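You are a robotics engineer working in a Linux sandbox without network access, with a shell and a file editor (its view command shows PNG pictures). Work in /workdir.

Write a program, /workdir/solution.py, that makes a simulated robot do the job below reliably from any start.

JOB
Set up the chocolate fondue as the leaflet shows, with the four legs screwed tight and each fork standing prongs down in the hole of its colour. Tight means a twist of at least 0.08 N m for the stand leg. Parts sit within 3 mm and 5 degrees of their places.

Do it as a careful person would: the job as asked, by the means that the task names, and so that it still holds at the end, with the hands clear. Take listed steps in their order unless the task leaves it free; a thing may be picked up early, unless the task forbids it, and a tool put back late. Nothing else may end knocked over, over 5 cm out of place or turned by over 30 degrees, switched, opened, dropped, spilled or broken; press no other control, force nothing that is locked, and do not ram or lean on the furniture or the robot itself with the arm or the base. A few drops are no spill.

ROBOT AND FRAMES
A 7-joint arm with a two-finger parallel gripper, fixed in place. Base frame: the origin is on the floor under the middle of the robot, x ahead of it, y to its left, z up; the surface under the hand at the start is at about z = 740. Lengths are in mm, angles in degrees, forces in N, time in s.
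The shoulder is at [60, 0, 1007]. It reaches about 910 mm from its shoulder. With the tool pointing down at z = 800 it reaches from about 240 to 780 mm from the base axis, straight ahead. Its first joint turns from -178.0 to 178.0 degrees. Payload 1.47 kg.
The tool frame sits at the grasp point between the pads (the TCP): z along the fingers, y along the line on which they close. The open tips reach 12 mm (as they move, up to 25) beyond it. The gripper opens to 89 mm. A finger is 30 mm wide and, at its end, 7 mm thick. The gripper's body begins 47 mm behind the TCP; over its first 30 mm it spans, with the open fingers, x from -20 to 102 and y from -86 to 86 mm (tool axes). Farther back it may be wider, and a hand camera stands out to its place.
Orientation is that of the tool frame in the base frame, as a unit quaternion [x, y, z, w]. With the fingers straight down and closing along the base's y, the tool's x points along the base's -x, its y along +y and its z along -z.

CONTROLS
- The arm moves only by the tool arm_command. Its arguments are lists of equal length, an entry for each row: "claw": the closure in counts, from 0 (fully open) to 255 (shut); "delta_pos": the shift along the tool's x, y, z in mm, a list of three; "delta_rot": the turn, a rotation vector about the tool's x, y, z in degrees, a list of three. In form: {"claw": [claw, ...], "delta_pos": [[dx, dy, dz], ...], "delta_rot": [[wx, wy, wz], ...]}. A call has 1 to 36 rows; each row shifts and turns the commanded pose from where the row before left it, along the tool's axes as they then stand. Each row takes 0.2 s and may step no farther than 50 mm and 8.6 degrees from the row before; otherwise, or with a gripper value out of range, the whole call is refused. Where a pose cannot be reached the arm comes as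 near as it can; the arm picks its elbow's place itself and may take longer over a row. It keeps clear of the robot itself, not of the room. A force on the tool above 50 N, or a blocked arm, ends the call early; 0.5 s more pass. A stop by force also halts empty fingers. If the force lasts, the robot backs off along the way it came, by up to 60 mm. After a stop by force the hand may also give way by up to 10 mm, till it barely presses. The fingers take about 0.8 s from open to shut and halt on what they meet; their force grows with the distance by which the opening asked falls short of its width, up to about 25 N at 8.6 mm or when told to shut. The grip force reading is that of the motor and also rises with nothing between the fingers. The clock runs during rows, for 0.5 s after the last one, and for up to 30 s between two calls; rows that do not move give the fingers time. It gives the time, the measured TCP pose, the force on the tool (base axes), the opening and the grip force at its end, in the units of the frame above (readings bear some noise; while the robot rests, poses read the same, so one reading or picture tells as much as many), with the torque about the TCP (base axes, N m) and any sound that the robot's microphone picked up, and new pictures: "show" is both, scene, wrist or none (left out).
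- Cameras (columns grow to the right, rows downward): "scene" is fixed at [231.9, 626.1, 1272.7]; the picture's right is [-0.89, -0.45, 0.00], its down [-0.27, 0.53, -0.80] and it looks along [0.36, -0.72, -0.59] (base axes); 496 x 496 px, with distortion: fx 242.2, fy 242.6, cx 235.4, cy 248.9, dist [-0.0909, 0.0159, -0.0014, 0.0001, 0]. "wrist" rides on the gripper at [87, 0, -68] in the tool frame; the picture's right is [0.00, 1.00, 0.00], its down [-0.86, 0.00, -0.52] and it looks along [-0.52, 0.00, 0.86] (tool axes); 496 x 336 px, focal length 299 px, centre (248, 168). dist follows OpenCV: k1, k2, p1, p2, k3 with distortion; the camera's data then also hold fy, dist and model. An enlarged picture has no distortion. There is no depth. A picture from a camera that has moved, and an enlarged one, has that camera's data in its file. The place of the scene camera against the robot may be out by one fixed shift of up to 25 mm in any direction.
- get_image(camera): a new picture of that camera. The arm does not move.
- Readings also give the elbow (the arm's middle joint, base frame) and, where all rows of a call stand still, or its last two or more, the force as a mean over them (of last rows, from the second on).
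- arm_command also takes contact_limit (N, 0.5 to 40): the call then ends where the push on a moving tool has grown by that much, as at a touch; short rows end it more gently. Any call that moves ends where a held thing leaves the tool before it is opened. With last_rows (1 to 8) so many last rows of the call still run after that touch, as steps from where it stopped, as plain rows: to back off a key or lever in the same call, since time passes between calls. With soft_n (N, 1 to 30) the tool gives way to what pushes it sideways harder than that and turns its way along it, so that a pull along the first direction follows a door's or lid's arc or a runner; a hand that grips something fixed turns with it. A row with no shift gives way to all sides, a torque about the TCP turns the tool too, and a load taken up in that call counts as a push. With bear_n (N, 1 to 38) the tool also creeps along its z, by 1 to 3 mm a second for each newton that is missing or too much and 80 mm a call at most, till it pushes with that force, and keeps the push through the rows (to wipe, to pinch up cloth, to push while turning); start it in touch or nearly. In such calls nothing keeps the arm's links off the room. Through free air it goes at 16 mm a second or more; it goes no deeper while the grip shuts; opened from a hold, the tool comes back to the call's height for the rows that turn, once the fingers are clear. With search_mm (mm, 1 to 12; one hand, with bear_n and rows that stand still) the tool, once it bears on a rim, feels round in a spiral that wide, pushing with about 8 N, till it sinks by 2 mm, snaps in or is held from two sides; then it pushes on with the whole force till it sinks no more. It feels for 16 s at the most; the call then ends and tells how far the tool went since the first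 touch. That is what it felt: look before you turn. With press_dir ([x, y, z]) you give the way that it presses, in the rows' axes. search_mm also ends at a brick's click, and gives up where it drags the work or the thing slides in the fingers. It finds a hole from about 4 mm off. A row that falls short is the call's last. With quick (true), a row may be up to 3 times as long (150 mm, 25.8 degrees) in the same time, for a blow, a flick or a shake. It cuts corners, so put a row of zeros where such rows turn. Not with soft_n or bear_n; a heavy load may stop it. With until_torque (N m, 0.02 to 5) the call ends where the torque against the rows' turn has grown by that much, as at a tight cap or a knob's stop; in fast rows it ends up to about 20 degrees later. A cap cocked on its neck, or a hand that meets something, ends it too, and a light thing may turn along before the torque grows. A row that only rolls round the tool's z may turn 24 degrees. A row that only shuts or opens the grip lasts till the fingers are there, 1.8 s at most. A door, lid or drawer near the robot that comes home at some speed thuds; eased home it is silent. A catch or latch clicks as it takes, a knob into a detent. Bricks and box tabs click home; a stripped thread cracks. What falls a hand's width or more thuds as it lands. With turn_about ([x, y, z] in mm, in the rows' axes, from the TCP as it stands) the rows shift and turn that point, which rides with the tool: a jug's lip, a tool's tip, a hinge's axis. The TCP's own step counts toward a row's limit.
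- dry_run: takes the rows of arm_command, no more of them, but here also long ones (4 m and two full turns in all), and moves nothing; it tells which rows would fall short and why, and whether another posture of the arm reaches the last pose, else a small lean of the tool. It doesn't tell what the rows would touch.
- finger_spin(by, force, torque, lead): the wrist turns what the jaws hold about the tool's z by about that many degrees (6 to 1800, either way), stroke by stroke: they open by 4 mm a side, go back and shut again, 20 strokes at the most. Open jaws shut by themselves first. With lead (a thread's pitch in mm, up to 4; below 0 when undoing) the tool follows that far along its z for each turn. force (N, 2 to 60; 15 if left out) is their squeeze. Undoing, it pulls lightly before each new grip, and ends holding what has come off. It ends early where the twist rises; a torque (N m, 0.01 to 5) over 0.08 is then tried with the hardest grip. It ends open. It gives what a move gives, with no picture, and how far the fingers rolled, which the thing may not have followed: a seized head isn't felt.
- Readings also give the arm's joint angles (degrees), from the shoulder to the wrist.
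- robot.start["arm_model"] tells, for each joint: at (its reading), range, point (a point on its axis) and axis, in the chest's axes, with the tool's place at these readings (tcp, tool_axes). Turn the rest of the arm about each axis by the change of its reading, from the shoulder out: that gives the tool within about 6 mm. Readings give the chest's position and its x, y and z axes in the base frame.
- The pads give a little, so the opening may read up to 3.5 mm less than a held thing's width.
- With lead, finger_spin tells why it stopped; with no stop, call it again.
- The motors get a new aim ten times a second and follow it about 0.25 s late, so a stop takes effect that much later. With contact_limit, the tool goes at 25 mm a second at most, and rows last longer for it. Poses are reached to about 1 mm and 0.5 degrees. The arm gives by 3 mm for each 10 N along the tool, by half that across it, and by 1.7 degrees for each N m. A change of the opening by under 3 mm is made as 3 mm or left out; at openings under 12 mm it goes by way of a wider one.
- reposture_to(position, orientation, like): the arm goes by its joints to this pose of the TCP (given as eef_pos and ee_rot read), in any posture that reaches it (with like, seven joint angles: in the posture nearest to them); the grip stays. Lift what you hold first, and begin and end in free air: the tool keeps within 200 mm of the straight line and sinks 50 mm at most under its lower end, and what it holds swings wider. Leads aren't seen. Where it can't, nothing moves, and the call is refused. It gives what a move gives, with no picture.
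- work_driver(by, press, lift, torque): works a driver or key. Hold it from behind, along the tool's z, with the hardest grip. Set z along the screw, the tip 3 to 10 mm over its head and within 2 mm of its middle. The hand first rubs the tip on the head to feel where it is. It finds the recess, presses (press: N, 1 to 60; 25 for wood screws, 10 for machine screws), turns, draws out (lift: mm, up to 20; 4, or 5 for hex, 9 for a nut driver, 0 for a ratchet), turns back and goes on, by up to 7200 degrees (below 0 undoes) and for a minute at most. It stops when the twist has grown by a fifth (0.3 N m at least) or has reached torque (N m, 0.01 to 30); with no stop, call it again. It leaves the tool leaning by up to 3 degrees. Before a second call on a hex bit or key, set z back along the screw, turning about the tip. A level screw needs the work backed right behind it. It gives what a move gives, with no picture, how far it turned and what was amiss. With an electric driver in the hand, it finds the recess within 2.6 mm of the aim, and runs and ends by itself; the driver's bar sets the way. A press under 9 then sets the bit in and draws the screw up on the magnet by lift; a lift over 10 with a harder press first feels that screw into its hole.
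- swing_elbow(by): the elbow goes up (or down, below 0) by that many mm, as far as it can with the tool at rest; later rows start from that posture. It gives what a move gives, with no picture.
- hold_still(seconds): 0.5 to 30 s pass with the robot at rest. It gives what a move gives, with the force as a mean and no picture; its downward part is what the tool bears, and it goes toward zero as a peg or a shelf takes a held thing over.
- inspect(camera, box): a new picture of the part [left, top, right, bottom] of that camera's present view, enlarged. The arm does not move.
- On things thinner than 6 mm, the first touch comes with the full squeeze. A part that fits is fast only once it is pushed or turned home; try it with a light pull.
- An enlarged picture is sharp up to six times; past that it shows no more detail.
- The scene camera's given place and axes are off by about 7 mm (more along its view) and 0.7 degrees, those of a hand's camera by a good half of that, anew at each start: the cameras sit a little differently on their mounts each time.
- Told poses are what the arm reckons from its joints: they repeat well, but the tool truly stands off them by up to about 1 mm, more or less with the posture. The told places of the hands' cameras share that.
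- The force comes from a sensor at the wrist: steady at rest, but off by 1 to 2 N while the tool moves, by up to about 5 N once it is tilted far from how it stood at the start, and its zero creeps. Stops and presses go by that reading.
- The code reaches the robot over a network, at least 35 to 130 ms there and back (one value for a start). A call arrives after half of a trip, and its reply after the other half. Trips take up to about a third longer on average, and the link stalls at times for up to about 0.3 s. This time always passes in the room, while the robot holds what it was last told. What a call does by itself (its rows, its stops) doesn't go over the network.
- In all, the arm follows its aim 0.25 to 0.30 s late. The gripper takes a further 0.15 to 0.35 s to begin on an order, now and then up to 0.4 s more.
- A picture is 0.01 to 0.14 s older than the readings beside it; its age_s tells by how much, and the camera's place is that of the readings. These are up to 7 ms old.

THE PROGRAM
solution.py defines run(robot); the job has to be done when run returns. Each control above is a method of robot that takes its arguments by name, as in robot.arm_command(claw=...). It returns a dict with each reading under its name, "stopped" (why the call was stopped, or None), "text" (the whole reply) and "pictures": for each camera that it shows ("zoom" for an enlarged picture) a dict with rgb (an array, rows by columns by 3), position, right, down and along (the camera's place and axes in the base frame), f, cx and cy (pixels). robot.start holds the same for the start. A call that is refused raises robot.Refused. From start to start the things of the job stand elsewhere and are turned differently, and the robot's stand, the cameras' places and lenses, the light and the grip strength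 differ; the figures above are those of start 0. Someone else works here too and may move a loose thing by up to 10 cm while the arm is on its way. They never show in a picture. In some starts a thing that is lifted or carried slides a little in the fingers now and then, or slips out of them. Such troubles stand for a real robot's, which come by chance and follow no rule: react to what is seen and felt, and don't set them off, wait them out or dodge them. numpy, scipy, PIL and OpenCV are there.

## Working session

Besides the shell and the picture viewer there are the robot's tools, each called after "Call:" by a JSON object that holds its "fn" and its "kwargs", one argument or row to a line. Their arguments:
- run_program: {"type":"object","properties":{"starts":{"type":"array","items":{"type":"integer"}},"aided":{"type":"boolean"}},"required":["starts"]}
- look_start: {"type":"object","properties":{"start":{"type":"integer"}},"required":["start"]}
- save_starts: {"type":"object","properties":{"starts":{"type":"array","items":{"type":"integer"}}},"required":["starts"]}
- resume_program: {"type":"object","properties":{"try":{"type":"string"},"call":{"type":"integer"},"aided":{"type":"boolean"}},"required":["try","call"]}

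Start 0 reads:
clock: 0.0
eef_pos: [393.3, -109.6, 1081.6]
ee_rot: [0.0, 1.0, 0.0, 0.0]
wrist_force: [0.0, 0.0, 0.0]
ft_torque: [0.0, 0.0, 0.0]
gripper_width: 88.9
grasp_force: 0.1
joint angles: [-98.2, -51.8, 49.1, 118.9, 36.9, 98.7, 123.8]
elbow: [128.9, 201.0, 1215.0]
chest position: [0.0, -0.1, 1006.8]
chest axes: [[1.0, -0.0004, 0.0], [0.0004, 1.0, 0.0], [0.0, 0.0, 1.0]]
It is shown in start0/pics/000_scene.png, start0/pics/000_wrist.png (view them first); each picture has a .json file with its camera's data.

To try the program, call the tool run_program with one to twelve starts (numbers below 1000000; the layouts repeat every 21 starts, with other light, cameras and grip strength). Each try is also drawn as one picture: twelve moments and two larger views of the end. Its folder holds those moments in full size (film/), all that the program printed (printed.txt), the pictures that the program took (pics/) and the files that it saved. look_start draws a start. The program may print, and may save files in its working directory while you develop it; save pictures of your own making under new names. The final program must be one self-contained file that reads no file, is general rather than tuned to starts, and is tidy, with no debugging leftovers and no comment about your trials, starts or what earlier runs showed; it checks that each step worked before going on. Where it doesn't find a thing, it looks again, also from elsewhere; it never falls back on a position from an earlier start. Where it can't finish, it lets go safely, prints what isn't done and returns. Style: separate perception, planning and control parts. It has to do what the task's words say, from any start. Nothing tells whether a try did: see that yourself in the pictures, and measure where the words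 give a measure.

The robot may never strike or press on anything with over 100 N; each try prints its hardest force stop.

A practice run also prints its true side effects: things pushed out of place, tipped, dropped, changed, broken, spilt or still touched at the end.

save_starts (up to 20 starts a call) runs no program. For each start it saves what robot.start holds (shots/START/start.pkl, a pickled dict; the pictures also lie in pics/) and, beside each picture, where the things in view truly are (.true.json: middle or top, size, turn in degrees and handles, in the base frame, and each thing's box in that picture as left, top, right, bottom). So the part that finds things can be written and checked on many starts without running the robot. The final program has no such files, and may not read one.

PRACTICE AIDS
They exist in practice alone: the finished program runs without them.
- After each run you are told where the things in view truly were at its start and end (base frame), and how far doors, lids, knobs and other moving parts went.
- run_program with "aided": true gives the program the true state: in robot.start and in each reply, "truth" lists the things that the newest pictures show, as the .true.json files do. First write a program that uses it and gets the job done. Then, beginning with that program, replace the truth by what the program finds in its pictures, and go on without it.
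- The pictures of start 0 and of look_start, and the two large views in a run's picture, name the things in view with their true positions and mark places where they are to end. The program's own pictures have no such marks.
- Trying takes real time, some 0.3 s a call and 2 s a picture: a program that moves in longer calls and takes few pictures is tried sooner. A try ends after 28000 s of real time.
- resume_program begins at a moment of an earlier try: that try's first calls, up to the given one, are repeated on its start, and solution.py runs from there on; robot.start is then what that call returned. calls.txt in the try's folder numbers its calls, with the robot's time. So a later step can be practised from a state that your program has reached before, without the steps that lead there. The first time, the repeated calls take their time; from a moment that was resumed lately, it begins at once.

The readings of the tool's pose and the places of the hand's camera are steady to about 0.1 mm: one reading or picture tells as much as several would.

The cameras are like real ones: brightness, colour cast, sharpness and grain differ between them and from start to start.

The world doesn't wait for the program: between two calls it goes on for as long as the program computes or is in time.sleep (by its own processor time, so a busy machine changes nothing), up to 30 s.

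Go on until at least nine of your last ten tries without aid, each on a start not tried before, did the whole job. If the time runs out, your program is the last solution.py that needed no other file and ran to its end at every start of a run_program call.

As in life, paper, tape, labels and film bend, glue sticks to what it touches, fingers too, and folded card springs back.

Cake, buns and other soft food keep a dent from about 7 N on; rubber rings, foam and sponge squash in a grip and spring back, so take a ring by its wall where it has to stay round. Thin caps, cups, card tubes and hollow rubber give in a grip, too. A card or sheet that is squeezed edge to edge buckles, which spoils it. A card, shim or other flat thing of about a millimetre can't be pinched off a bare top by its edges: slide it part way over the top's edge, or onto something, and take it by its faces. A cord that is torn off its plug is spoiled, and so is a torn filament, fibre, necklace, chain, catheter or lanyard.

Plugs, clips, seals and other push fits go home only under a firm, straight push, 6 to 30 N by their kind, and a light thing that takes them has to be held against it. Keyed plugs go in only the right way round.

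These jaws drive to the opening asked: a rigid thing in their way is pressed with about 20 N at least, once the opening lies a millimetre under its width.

```bash
cd /workdir; ls -laR . | head -50; cat start0/pics/*.json; nproc; free -g; python3 --version; pip list 2>/dev/null
```

```text
.:
total 16
drwxr-xr-x  4 agent agent 4096 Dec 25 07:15 .
drwxr-xr-x 22 root  root  4096 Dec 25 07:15 ..
drwxr-xr-x  2 agent agent 4096 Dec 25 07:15 pics
drwxr-xr-x  3 agent agent 4096 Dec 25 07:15 start0

./pics:
total 8
drwxr-xr-x 2 agent agent 4096 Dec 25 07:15 .
drwxr-xr-x 4 agent agent 4096 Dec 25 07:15 ..

./start0:
total 12
drwxr-xr-x 3 agent agent 4096 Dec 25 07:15 .
drwxr-xr-x 4 agent agent 4096 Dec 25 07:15 ..
drwxr-xr-x 2 agent agent 4096 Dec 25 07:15 pics

./start0/pics:
total 616
drwxr-xr-x 2 agent agent   4096 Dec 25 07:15 .
drwxr-xr-x 3 agent agent   4096 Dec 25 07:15 ..
-rw-r--r-- 1 agent agent    276 Jan  1  1970 000_scene.json
-rw-r--r-- 1 agent agent 381986 Jan  1  1970 000_scene.png
-rw-r--r-- 1 agent agent    194 Jan  1  1970 000_wrist.json
-rw-r--r-- 1 agent agent 229113 Jan  1  1970 000_wrist.png
{"position": [231.9, 626.1, 1272.7], "right": [-0.8943, -0.4474, 0.0], "down": [-0.2658, 0.5313, -0.8044], "along": [0.3599, -0.7194, -0.5941], "f": 242.2, "cx": 235.4, "cy": 248.9, "fy": 242.6, "dist": [-0.0909, 0.0159, -0.0014, 0.0001, 0], "model": "radial", "age_s": 0.089}{"position": [306.9, -110.2, 1148.5], "right": [-0.0005, 1.0, 0.0004], "down": [0.8559, 0.0002, 0.5171], "along": [0.5171, 0.0006, -0.8559], "f": 298.6, "cx": 248.0, "cy": 168.0, "age_s": 0.029}2
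               total        used        free      shared  buff/cache   available
Mem:               3           0           3           0           0           3
Swap:              0           0           0
Python 3.13.15
```

View /workdir/start0/pics/000_scene.png

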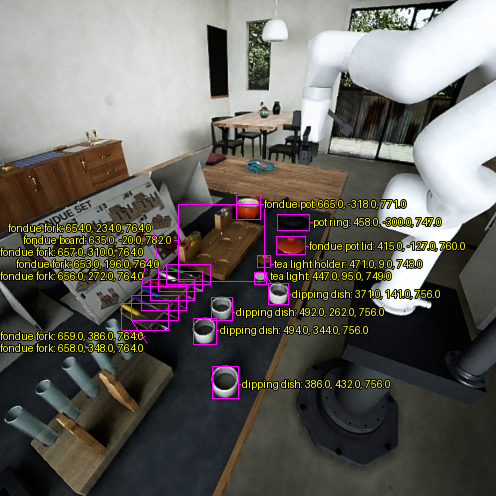

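View /workdir/start0/pics/000_wrist.png

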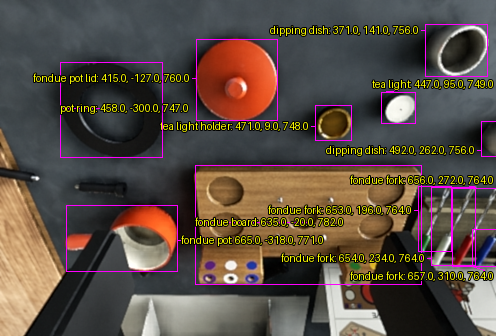

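Call:
{"fn": "save_starts", "kwargs": {
  "starts": [0,1,2,3,4,5,6,7,8,9,10,11,12,13,14,15,16,17,18,19]
}}

```text
shots/0: start.pkl, pics/000_scene.true.json, pics/000_wrist.true.json
shots/1: start.pkl, pics/000_scene.true.json, pics/000_wrist.true.json
shots/2: start.pkl, pics/000_scene.true.json, pics/000_wrist.true.json
shots/3: start.pkl, pics/000_scene.true.json, pics/000_wrist.true.json
shots/4: start.pkl, pics/000_scene.true.json, pics/000_wrist.true.json
shots/5: start.pkl, pics/000_scene.true.json, pics/000_wrist.true.json
shots/6: start.pkl, pics/000_scene.true.json, pics/000_wrist.true.json
shots/7: start.pkl, pics/000_scene.true.json, pics/000_wrist.true.json
shots/8: start.pkl, pics/000_scene.true.json, pics/000_wrist.true.json
shots/9: start.pkl, pics/000_scene.true.json, pics/000_wrist.true.json
shots/10: start.pkl, pics/000_scene.true.json, pics/000_wrist.true.json
shots/11: start.pkl, pics/000_scene.true.json, pics/000_wrist.true.json
shots/12: start.pkl, pics/000_scene.true.json, pics/000_wrist.true.json
shots/13: start.pkl, pics/000_scene.true.json, pics/000_wrist.true.json
shots/14: start.pkl, pics/000_scene.true.json, pics/000_wrist.true.json
shots/15: start.pkl, pics/000_scene.true.json, pics/000_wrist.true.json
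shots/16: start.pkl, pics/000_scene.true.json, pics/000_wrist.true.json
shots/17: start.pkl, pics/000_scene.true.json, pics/000_wrist.true.json
shots/18: start.pkl, pics/000_scene.true.json, pics/000_wrist.true.json
shots/19: start.pkl, pics/000_scene.true.json, pics/000_wrist.true.json
```

Call:
{"fn": "look_start", "kwargs": {
  "start": 1
}}

```text
clock: 0.0
eef_pos: [445.5, -125.6, 1045.9]
ee_rot: [0.0, 1.0, 0.0, 0.0]
wrist_force: [0.0, 0.0, 0.0]
ft_torque: [0.0, 0.0, 0.0]
gripper_width: 88.8
grasp_force: 0.0
joint angles: [-44.1, -15.7, 22.8, 118.9, 6.2, 75.7, 156.4]
elbow: [50.9, 36.9, 1301.9]
chest position: [-0.0, 0.0, 1007.0]
chest axes: [[1.0, 0.0002, 0.0], [-0.0002, 1.0, 0.0], [0.0, 0.0, 1.0]]
pictures: runs/002_start1/pics/000_scene.png, runs/002_start1/pics/000_wrist.png
```

```bash
cd /workdir; ls shots/0 shots/0/pics runs/002_start1/*; cat shots/0/pics/000_scene.true.json; echo; cat shots/0/pics/000_wrist.true.json; echo; python3 -c "
import pickle
d=pickle.load(open('shots/0/start.pkl','rb'))
for k,v in d.items():
    if k=='pictures':
        for c,p in v.items(): print(c,{a:(b if a!='rgb' else b.shape) for a,b in p.items()})
    else: print(k,repr(v))
"; python3 -c "import cv2,numpy,scipy,PIL;print(cv2.__version__,numpy.__version__,scipy.__version__,PIL.__version__)"; python3 -c "import matplotlib"; python3 -c "import sklearn"; which gcc g++
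```

```text
runs/002_start1/pics:
000_scene.json
000_scene.png
000_wrist.json
000_wrist.png

shots/0:
pics
start.pkl

shots/0/pics:
000_scene.json
000_scene.png
000_scene.true.json
000_wrist.json
000_wrist.png
000_wrist.true.json
{"time_s": 0.0, "things": [{"name": "fondue board", "centre": [635.0, -20.0, 782.0], "size": [344.0, 180.0, 84.0], "yaw": -90.0, "tilt": 0, "foot_top_z": [740.0, 824.0], "box": [178, 204, 264, 281]}, {"name": "tea light holder", "centre": [471.0, 9.0, 748.0], "size": [47.0, 47.0, 16.0], "yaw": 108.0, "tilt": 0, "foot_top_z": [740.0, 756.0], "box": [257, 255, 270, 267]}, {"name": "tea light", "centre": [447.0, 95.0, 749.0], "size": [38.0, 38.0, 18.0], "yaw": 156.0, "tilt": 0, "foot_top_z": [740.0, 758.0], "box": [254, 272, 266, 284]}, {"name": "pot ring", "centre": [458.0, -300.0, 747.0], "size": [135.0, 135.0, 14.0], "yaw": -59.0, "tilt": 0, "foot_top_z": [740.0, 754.0], "box": [277, 214, 309, 230]}, {"name": "fondue pot", "centre": [665.0, -318.0, 771.0], "size": [106.0, 171.0, 62.0], "yaw": 0.0, "tilt": 0, "foot_top_z": [740.0, 802.0], "box": [236, 195, 260, 219]}, {"name": "fondue pot lid", "centre": [415.0, -127.0, 760.0], "size": [106.0, 106.0, 41.0], "yaw": 171.0, "tilt": 0, "foot_top_z": [740.0, 781.0], "box": [276, 236, 305, 254]}, {"name": "dipping dish", "centre": [371.0, 141.0, 756.0], "size": [55.0, 55.0, 32.0], "yaw": 14.0, "tilt": 0, "foot_top_z": [740.0, 772.0], "box": [268, 283, 288, 304]}, {"name": "dipping dish", "centre": [386.0, 432.0, 756.0], "size": [55.0, 55.0, 32.0], "yaw": 86.0, "tilt": 0, "foot_top_z": [740.0, 772.0], "box": [212, 366, 238, 398]}, {"name": "dipping dish", "centre": [492.0, 262.0, 756.0], "size": [55.0, 55.0, 32.0], "yaw": -96.0, "tilt": 0, "foot_top_z": [740.0, 772.0], "box": [211, 297, 232, 320]}, {"name":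 "dipping dish", "centre": [494.0, 344.0, 756.0], "size": [55.0, 55.0, 32.0], "yaw": 156.0, "tilt": 0, "foot_top_z": [740.0, 772.0], "box": [193, 318, 216, 344]}, {"name": "fondue fork", "centre": [656.0, 272.0, 764.0], "size": [12.0, 12.0, 170.0], "yaw": -92.0, "tilt": 90, "foot_top_z": [757.0, 771.0], "box": [150, 279, 194, 300]}, {"name": "fondue fork", "centre": [659.0, 386.0, 764.0], "size": [12.0, 12.0, 170.0], "yaw": -92.0, "tilt": 90, "foot_top_z": [757.0, 771.0], "box": [121, 303, 168, 330]}, {"name": "fondue fork", "centre": [653.0, 196.0, 764.0], "size": [12.0, 12.0, 170.0], "yaw": -92.0, "tilt": 90, "foot_top_z": [757.0, 771.0], "box": [166, 264, 210, 284]}, {"name": "fondue fork", "centre": [657.0, 310.0, 764.0], "size": [12.0, 12.0, 170.0], "yaw": -92.0, "tilt": 90, "foot_top_z": [757.0, 771.0], "box": [141, 286, 186, 310]}, {"name": "fondue fork", "centre": [654.0, 234.0, 764.0], "size": [12.0, 12.0, 170.0], "yaw": -92.0, "tilt": 90, "foot_top_z": [757.0, 771.0], "box": [158, 271, 202, 291]}, {"name": "fondue fork", "centre": [658.0, 348.0, 764.0], "size": [12.0, 12.0, 170.0], "yaw": -92.0, "tilt": 90, "foot_top_z": [757.0, 771.0], "box": [131, 295, 178, 320]}]}
{"time_s": 0.0, "things": [{"name": "fondue board", "centre": [635.0, -20.0, 782.0], "size": [344.0, 180.0, 84.0], "yaw": -90.0, "tilt": 0, "foot_top_z": [740.0, 824.0], "box": [195, 165, 421, 284]}, {"name": "tea light holder", "centre": [471.0, 9.0, 748.0], "size": [47.0, 47.0, 16.0], "yaw": 108.0, "tilt": 0, "foot_top_z": [740.0, 756.0], "box": [315, 105, 351, 140]}, {"name": "tea light", "centre": [447.0, 95.0, 749.0], "size": [38.0, 38.0, 18.0], "yaw": 156.0, "tilt": 0, "foot_top_z": [740.0, 758.0], "box": [381, 92, 415, 123]}, {"name": "pot ring", "centre": [458.0, -300.0, 747.0], "size": [135.0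, 135.0, 14.0], "yaw": -59.0, "tilt": 0, "foot_top_z": [740.0, 754.0], "box": [60, 62, 162, 157]}, {"name": "fondue pot", "centre": [665.0, -318.0, 771.0], "size": [106.0, 171.0, 62.0], "yaw": 0.0, "tilt": 0, "foot_top_z": [740.0, 802.0], "box": [66, 205, 177, 271]}, {"name": "fondue pot lid", "centre": [415.0, -127.0, 760.0], "size": [106.0, 106.0, 41.0], "yaw": 171.0, "tilt": 0, "foot_top_z": [740.0, 781.0], "box": [196, 39, 277, 120]}, {"name": "dipping dish", "centre": [371.0, 141.0, 756.0], "size": [55.0, 55.0, 32.0], "yaw": 14.0, "tilt": 0, "foot_top_z": [740.0, 772.0], "box": [425, 24, 487, 76]}, {"name": "dipping dish", "centre": [386.0, 432.0, 756.0], "size": [55.0, 55.0, 32.0], "yaw": 86.0, "tilt": 0, "foot_top_z": [740.0, 772.0]}, {"name": "dipping dish", "centre": [492.0, 262.0, 756.0], "size": [55.0, 55.0, 32.0], "yaw": -96.0, "tilt": 0, "foot_top_z": [740.0, 772.0], "box": [481, 121, 496, 156]}, {"name": "dipping dish", "centre": [494.0, 344.0, 756.0], "size": [55.0, 55.0, 32.0], "yaw": 156.0, "tilt": 0, "foot_top_z": [740.0, 772.0]}, {"name": "fondue fork", "centre": [656.0, 272.0, 764.0], "size": [12.0, 12.0, 170.0], "yaw": -92.0, "tilt": 90, "foot_top_z": [757.0, 771.0], "box": [452, 188, 496, 266]}, {"name": "fondue fork", "centre": [659.0, 386.0, 764.0], "size": [12.0, 12.0, 170.0], "yaw": -92.0, "tilt": 90, "foot_top_z": [757.0, 771.0]}, {"name": "fondue fork", "centre": [653.0, 196.0, 764.0], "size": [12.0, 12.0, 170.0], "yaw": -92.0, "tilt": 90, "foot_top_z": [757.0, 771.0], "box": [418, 186, 451, 251]}, {"name": "fondue fork", "centre": [657.0, 310.0, 764.0], "size": [12.0, 12.0, 170.0], "yaw": -92.0, "tilt": 90, "foot_top_z": [757.0, 771.0], "box": [472, 229, 496, 266]}, {"name": "fondue fork", "centre": [654.0, 234.0, 764.0], "size": [12.0, 12.0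, 170.0], "yaw": -92.0, "tilt": 90, "foot_top_z": [757.0, 771.0], "box": [431, 187, 475, 265]}, {"name": "fondue fork", "centre": [658.0, 348.0, 764.0], "size": [12.0, 12.0, 170.0], "yaw": -92.0, "tilt": 90, "foot_top_z": [757.0, 771.0]}]}
stopped None
text 'clock: 0.0\neef_pos: [393.3, -109.6, 1081.6]\nee_rot: [0.0, 1.0, 0.0, 0.0]\nwrist_force: [0.0, 0.0, 0.0]\nft_torque: [0.0, 0.0, 0.0]\ngripper_width: 88.9\ngrasp_force: 0.1\njoint angles: [-98.2, -51.8, 49.1, 118.9, 36.9, 98.7, 123.8]\nelbow: [128.9, 201.0, 1215.0]\nchest position: [0.0, -0.1, 1006.8]\nchest axes: [[1.0, -0.0004, 0.0], [0.0004, 1.0, 0.0], [0.0, 0.0, 1.0]]'
clock 0.0
eef_pos [393.3, -109.6, 1081.6]
ee_rot [0.0, 1.0, 0.0, 0.0]
wrist_force [0.0, 0.0, 0.0]
ft_torque [0.0, 0.0, 0.0]
gripper_width 88.9
grasp_force 0.1
joint angles [-98.2, -51.8, 49.1, 118.9, 36.9, 98.7, 123.8]
elbow [128.9, 201.0, 1215.0]
chest position [0.0, -0.1, 1006.8]
chest axes [[1.0, -0.0004, 0.0], [0.0004, 1.0, 0.0], [0.0, 0.0, 1.0]]
scene {'position': array([ 231.9,  626.1, 1272.7]), 'right': array([-0.8943, -0.4474,  0.    ]), 'down': array([-0.2658,  0.5313, -0.8044]), 'along': array([ 0.3599, -0.7194, -0.5941]), 'f': 242.2, 'cx': 235.4, 'cy': 248.9, 'fy': 242.6, 'dist': array([-0.0909,  0.0159, -0.0014,  0.0001,  0.    ]), 'model': 'radial', 'age_s': 0.089, 'rgb': (496, 496, 3)}
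wrist {'position': array([ 306.9, -110.2, 1148.5]), 'right': array([-5.e-04,  1.e+00,  4.e-04]), 'down': array([8.559e-01, 2.000e-04, 5.171e-01]), 'along': array([ 5.171e-01,  6.000e-04, -8.559e-01]), 'f': 298.6, 'cx': 248.0, 'cy': 168.0, 'age_s': 0.029, 'rgb': (336, 496, 3)}
arm_model {'at': [-98.15, -51.75, 49.1, 118.92, 36.91, 98.67, 123.85], 'range': [[-175.0, 175.0], [-116.0, 118.0], [-175.0, 175.0], [-3.0, 181.0], [-175.0, 175.0], [-95.0, 178.0], [-175.0, 175.0]], 'point': [[60.0, 0.0, 0.0], [60.0, 0.0, 0.0], [92.6, 227.8, 181.4], [128.9, 201.1, 208.4], [351.0, -46.4, 321.3], [351.0, -46.4, 321.3], [393.3, -109.5, 224.3]], 'axis': [[0.0, 0.0, 1.0], [0.9899, -0.1418, 0.0], [0.1114, 0.7774, 0.6191], [0.7145, 0.3703, -0.5936], [0.5507, -0.821, 0.1507], [0.8304, 0.5571, 0.0002], [0.0002, 0.0001, -1.0]], 'slides': [False, False, False, False, False, False, False], 'tcp': [393.3, -109.5, 74.5], 'tool_axes': [[-1.0, -0.0001, -0.0002], [-0.0001, 1.0, 0.0001], [0.0002, 0.0001, -1.0]]}
4.12.0 2.3.5 1.16.1 12.3.0Traceback (most recent call last):
  File "<string>", line 1, in <module>
    import matplotlib
ModuleNotFoundError: No module named 'matplotlib'
Traceback (most recent call last):
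  File "<string>", line 1, in <module>
    import sklearn
ModuleNotFoundError: No module named 'sklearn'
which: no gcc in (/usr/local/sbin:/usr/local/bin:/usr/sbin:/usr/bin:/sbin:/bin)
which: no g++ in (/usr/local/sbin:/usr/local/bin:/usr/sbin:/usr/bin:/sbin:/bin)
```

View /workdir/runs/002_start1/pics/000_scene.png

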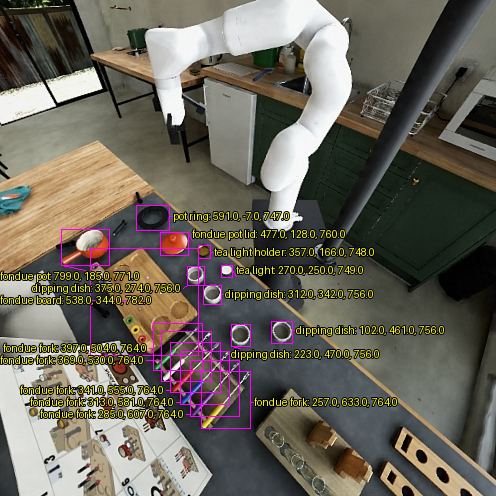

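View /workdir/runs/002_start1/pics/000_wrist.png

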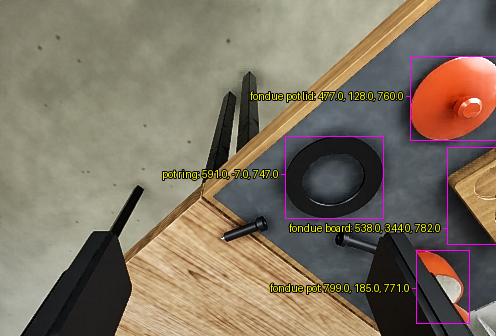

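```bash
cd /workdir; mkdir -p v; cat > sheet.py <<'E'
import pickle,numpy as np,cv2,json
for part in range(4):
    ims=[]
    for s in range(part*5,part*5+5):
        d=pickle.load(open(f'shots/{s}/start.pkl','rb'))
        a=d['pictures']['scene']['rgb'];b=d['pictures']['wrist']['rgb']
        print(s,a.shape,b.shape,d['eef_pos'],d['pictures']['scene']['position'],d['pictures']['scene']['f'],d['pictures']['wrist']['f'])
        im=np.zeros((900,520,3),np.uint8); im[:a.shape[0],:a.shape[1]]=a[:,:520]; im[520:520+b.shape[0],:b.shape[1]]=b
        cv2.putText(im,str(s),(5,25),0,1,(255,255,0),2)
        ims.append(im)
    cv2.imwrite(f'v/sheet{part}.png',np.hstack(ims)[:,:,::-1])
for s in range(20):
    t=json.load(open(f'shots/{s}/pics/000_scene.true.json'))['things']
    t+=json.load(open(f'shots/{s}/pics/000_wrist.true.json'))['things']
    seen=set()
    print(s,end=': ')
    for x in t:
        k=(x['name'],tuple(x['centre']))
        if k in seen: continue
        seen.add(k)
        if x['name']=='fondue board': print(x['centre'],x['size'],x['yaw'],end=' ')
    print(len(seen), set(k[0] for k in seen)-{'fondue board','fondue fork','dipping dish','tea light','tea light holder','pot ring','fondue pot','fondue pot lid'})
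E
python3 sheet.py
```

```text
0 (496, 496, 3) (336, 496, 3) [393.3, -109.6, 1081.6] [ 231.9  626.1 1272.7] 242.2 298.6
1 (496, 496, 3) (336, 496, 3) [445.5, -125.6, 1045.9] [ 220.2  630.9 1425.2] 218.3 298.6
2 (496, 496, 3) (336, 496, 3) [443.8, -128.9, 1005.0] [  66.8  630.7 1271.3] 283.4 298.6
3 (496, 496, 3) (336, 496, 3) [210.9, 365.4, 1099.8] [ 406.8 -619.8 1280.7] 232.8 298.6
4 (496, 496, 3) (336, 496, 3) [400.3, 248.2, 1056.9] [ 225.2  636.7 1422.4] 247.4 298.6
5 (496, 496, 3) (336, 496, 3) [324.0, 333.8, 1022.9] [ 401.7 -474.8 1430.8] 303.9 298.6
6 (496, 496, 3) (336, 496, 3) [372.7, 95.0, 1093.7] [ 220.3  639.  1261.1] 203.1 298.6
7 (496, 496, 3) (336, 496, 3) [380.8, -90.8, 1077.2] [  69.   628.9 1275.1] 257.6 298.6
8 (496, 496, 3) (336, 496, 3) [171.3, 365.6, 1044.8] [ 397.4  642.  1420.3] 244.0 298.6
9 (496, 496, 3) (336, 496, 3) [92.4, 521.5, 1052.2] [ 406.6 -619.3 1441.6] 258.7 298.6
10 (496, 496, 3) (336, 496, 3) [314.6, 297.2, 1006.3] [ 399.5  642.6 1420.1] 249.5 298.6
11 (496, 496, 3) (336, 496, 3) [46.7, -494.3, 1079.5] [ 397.1  472.3 1274.4] 235.0 298.6
12 (496, 496, 3) (336, 496, 3) [361.5, 227.8, 1087.9] [  67.4  627.5 1275.2] 300.1 298.6
13 (496, 496, 3) (336, 496, 3) [236.6, -290.9, 1030.7] [  61.5  628.7 1429.7] 294.1 298.6
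14 (496, 496, 3) (336, 496, 3) [459.0, 264.3, 994.1] [ 396.5  635.8 1262.6] 222.2 298.6
15 (496, 496, 3) (336, 496, 3) [437.9, -9.0, 1004.7] [  69.5  485.2 1270. ] 298.9 298.6
16 (496, 496, 3) (336, 496, 3) [165.5, 327.8, 1067.8] [ 220.6  638.6 1261.2] 203.1 298.6
17 (496, 496, 3) (336, 496, 3) [388.6, 3.2, 1089.5] [ 231.3 -629.7 1428.8] 278.4 298.6
18 (496, 496, 3) (336, 496, 3) [313.2, 376.7, 1086.3] [  68.6 -633.  1430.8] 265.2 298.6
19 (496, 496, 3) (336, 496, 3) [180.2, 442.6, 1011.0] [ 229.4 -472.6 1436.3] 299.3 298.6
0: [635.0, -20.0, 782.0] [344.0, 180.0, 84.0] -90.0 16 set()
1: [538.0, 344.0, 782.0] [344.0, 180.0, 84.0] -46.0 16 set()
2: [654.0, 31.0, 782.0] [344.0, 180.0, 84.0] -91.0 16 set()
3: [633.0, 187.0, 782.0] [344.0, 180.0, 84.0] -92.0 16 set()
4: [498.0, 400.0, 782.0] [344.0, 180.0, 84.0] -45.0 16 set()
5: [417.0, 506.0, 782.0] [344.0, 180.0, 84.0] -46.0 16 set()
6: [463.0, 435.0, 782.0] [344.0, 180.0, 84.0] -45.0 16 set()
7: [648.0, 91.0, 782.0] [344.0, 180.0, 84.0] -90.0 16 set()
8: [461.0, 453.0, 782.0] [344.0, 180.0, 84.0] -47.0 16 set()
9: [467.0, 448.0, 782.0] [344.0, 180.0, 84.0] -42.0 16 set()
10: [498.0, 400.0, 782.0] [344.0, 180.0, 84.0] -45.0 16 set()
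11: [522.0, -388.0, 782.0] [344.0, 180.0, 84.0] -138.0 16 set()
12: [635.0, -20.0, 782.0] [344.0, 180.0, 84.0] -90.0 16 set()
13: [653.0, -2.0, 782.0] [344.0, 180.0, 84.0] -91.0 16 set()
14: [428.0, 470.0, 782.0] [344.0, 180.0, 84.0] -45.0 16 set()
15: [634.0, 91.0, 782.0] [344.0, 180.0, 84.0] -92.0 16 set()
16: [523.0, 386.0, 782.0] [344.0, 180.0, 84.0] -44.0 16 set()
17: [652.0, -27.0, 782.0] [344.0, 180.0, 84.0] -90.0 16 set()
18: [635.0, 80.0, 782.0] [344.0, 180.0, 84.0] -90.0 16 set()
19: [500.0, 403.0, 782.0] [344.0, 180.0, 84.0] -45.0 16 set()
```

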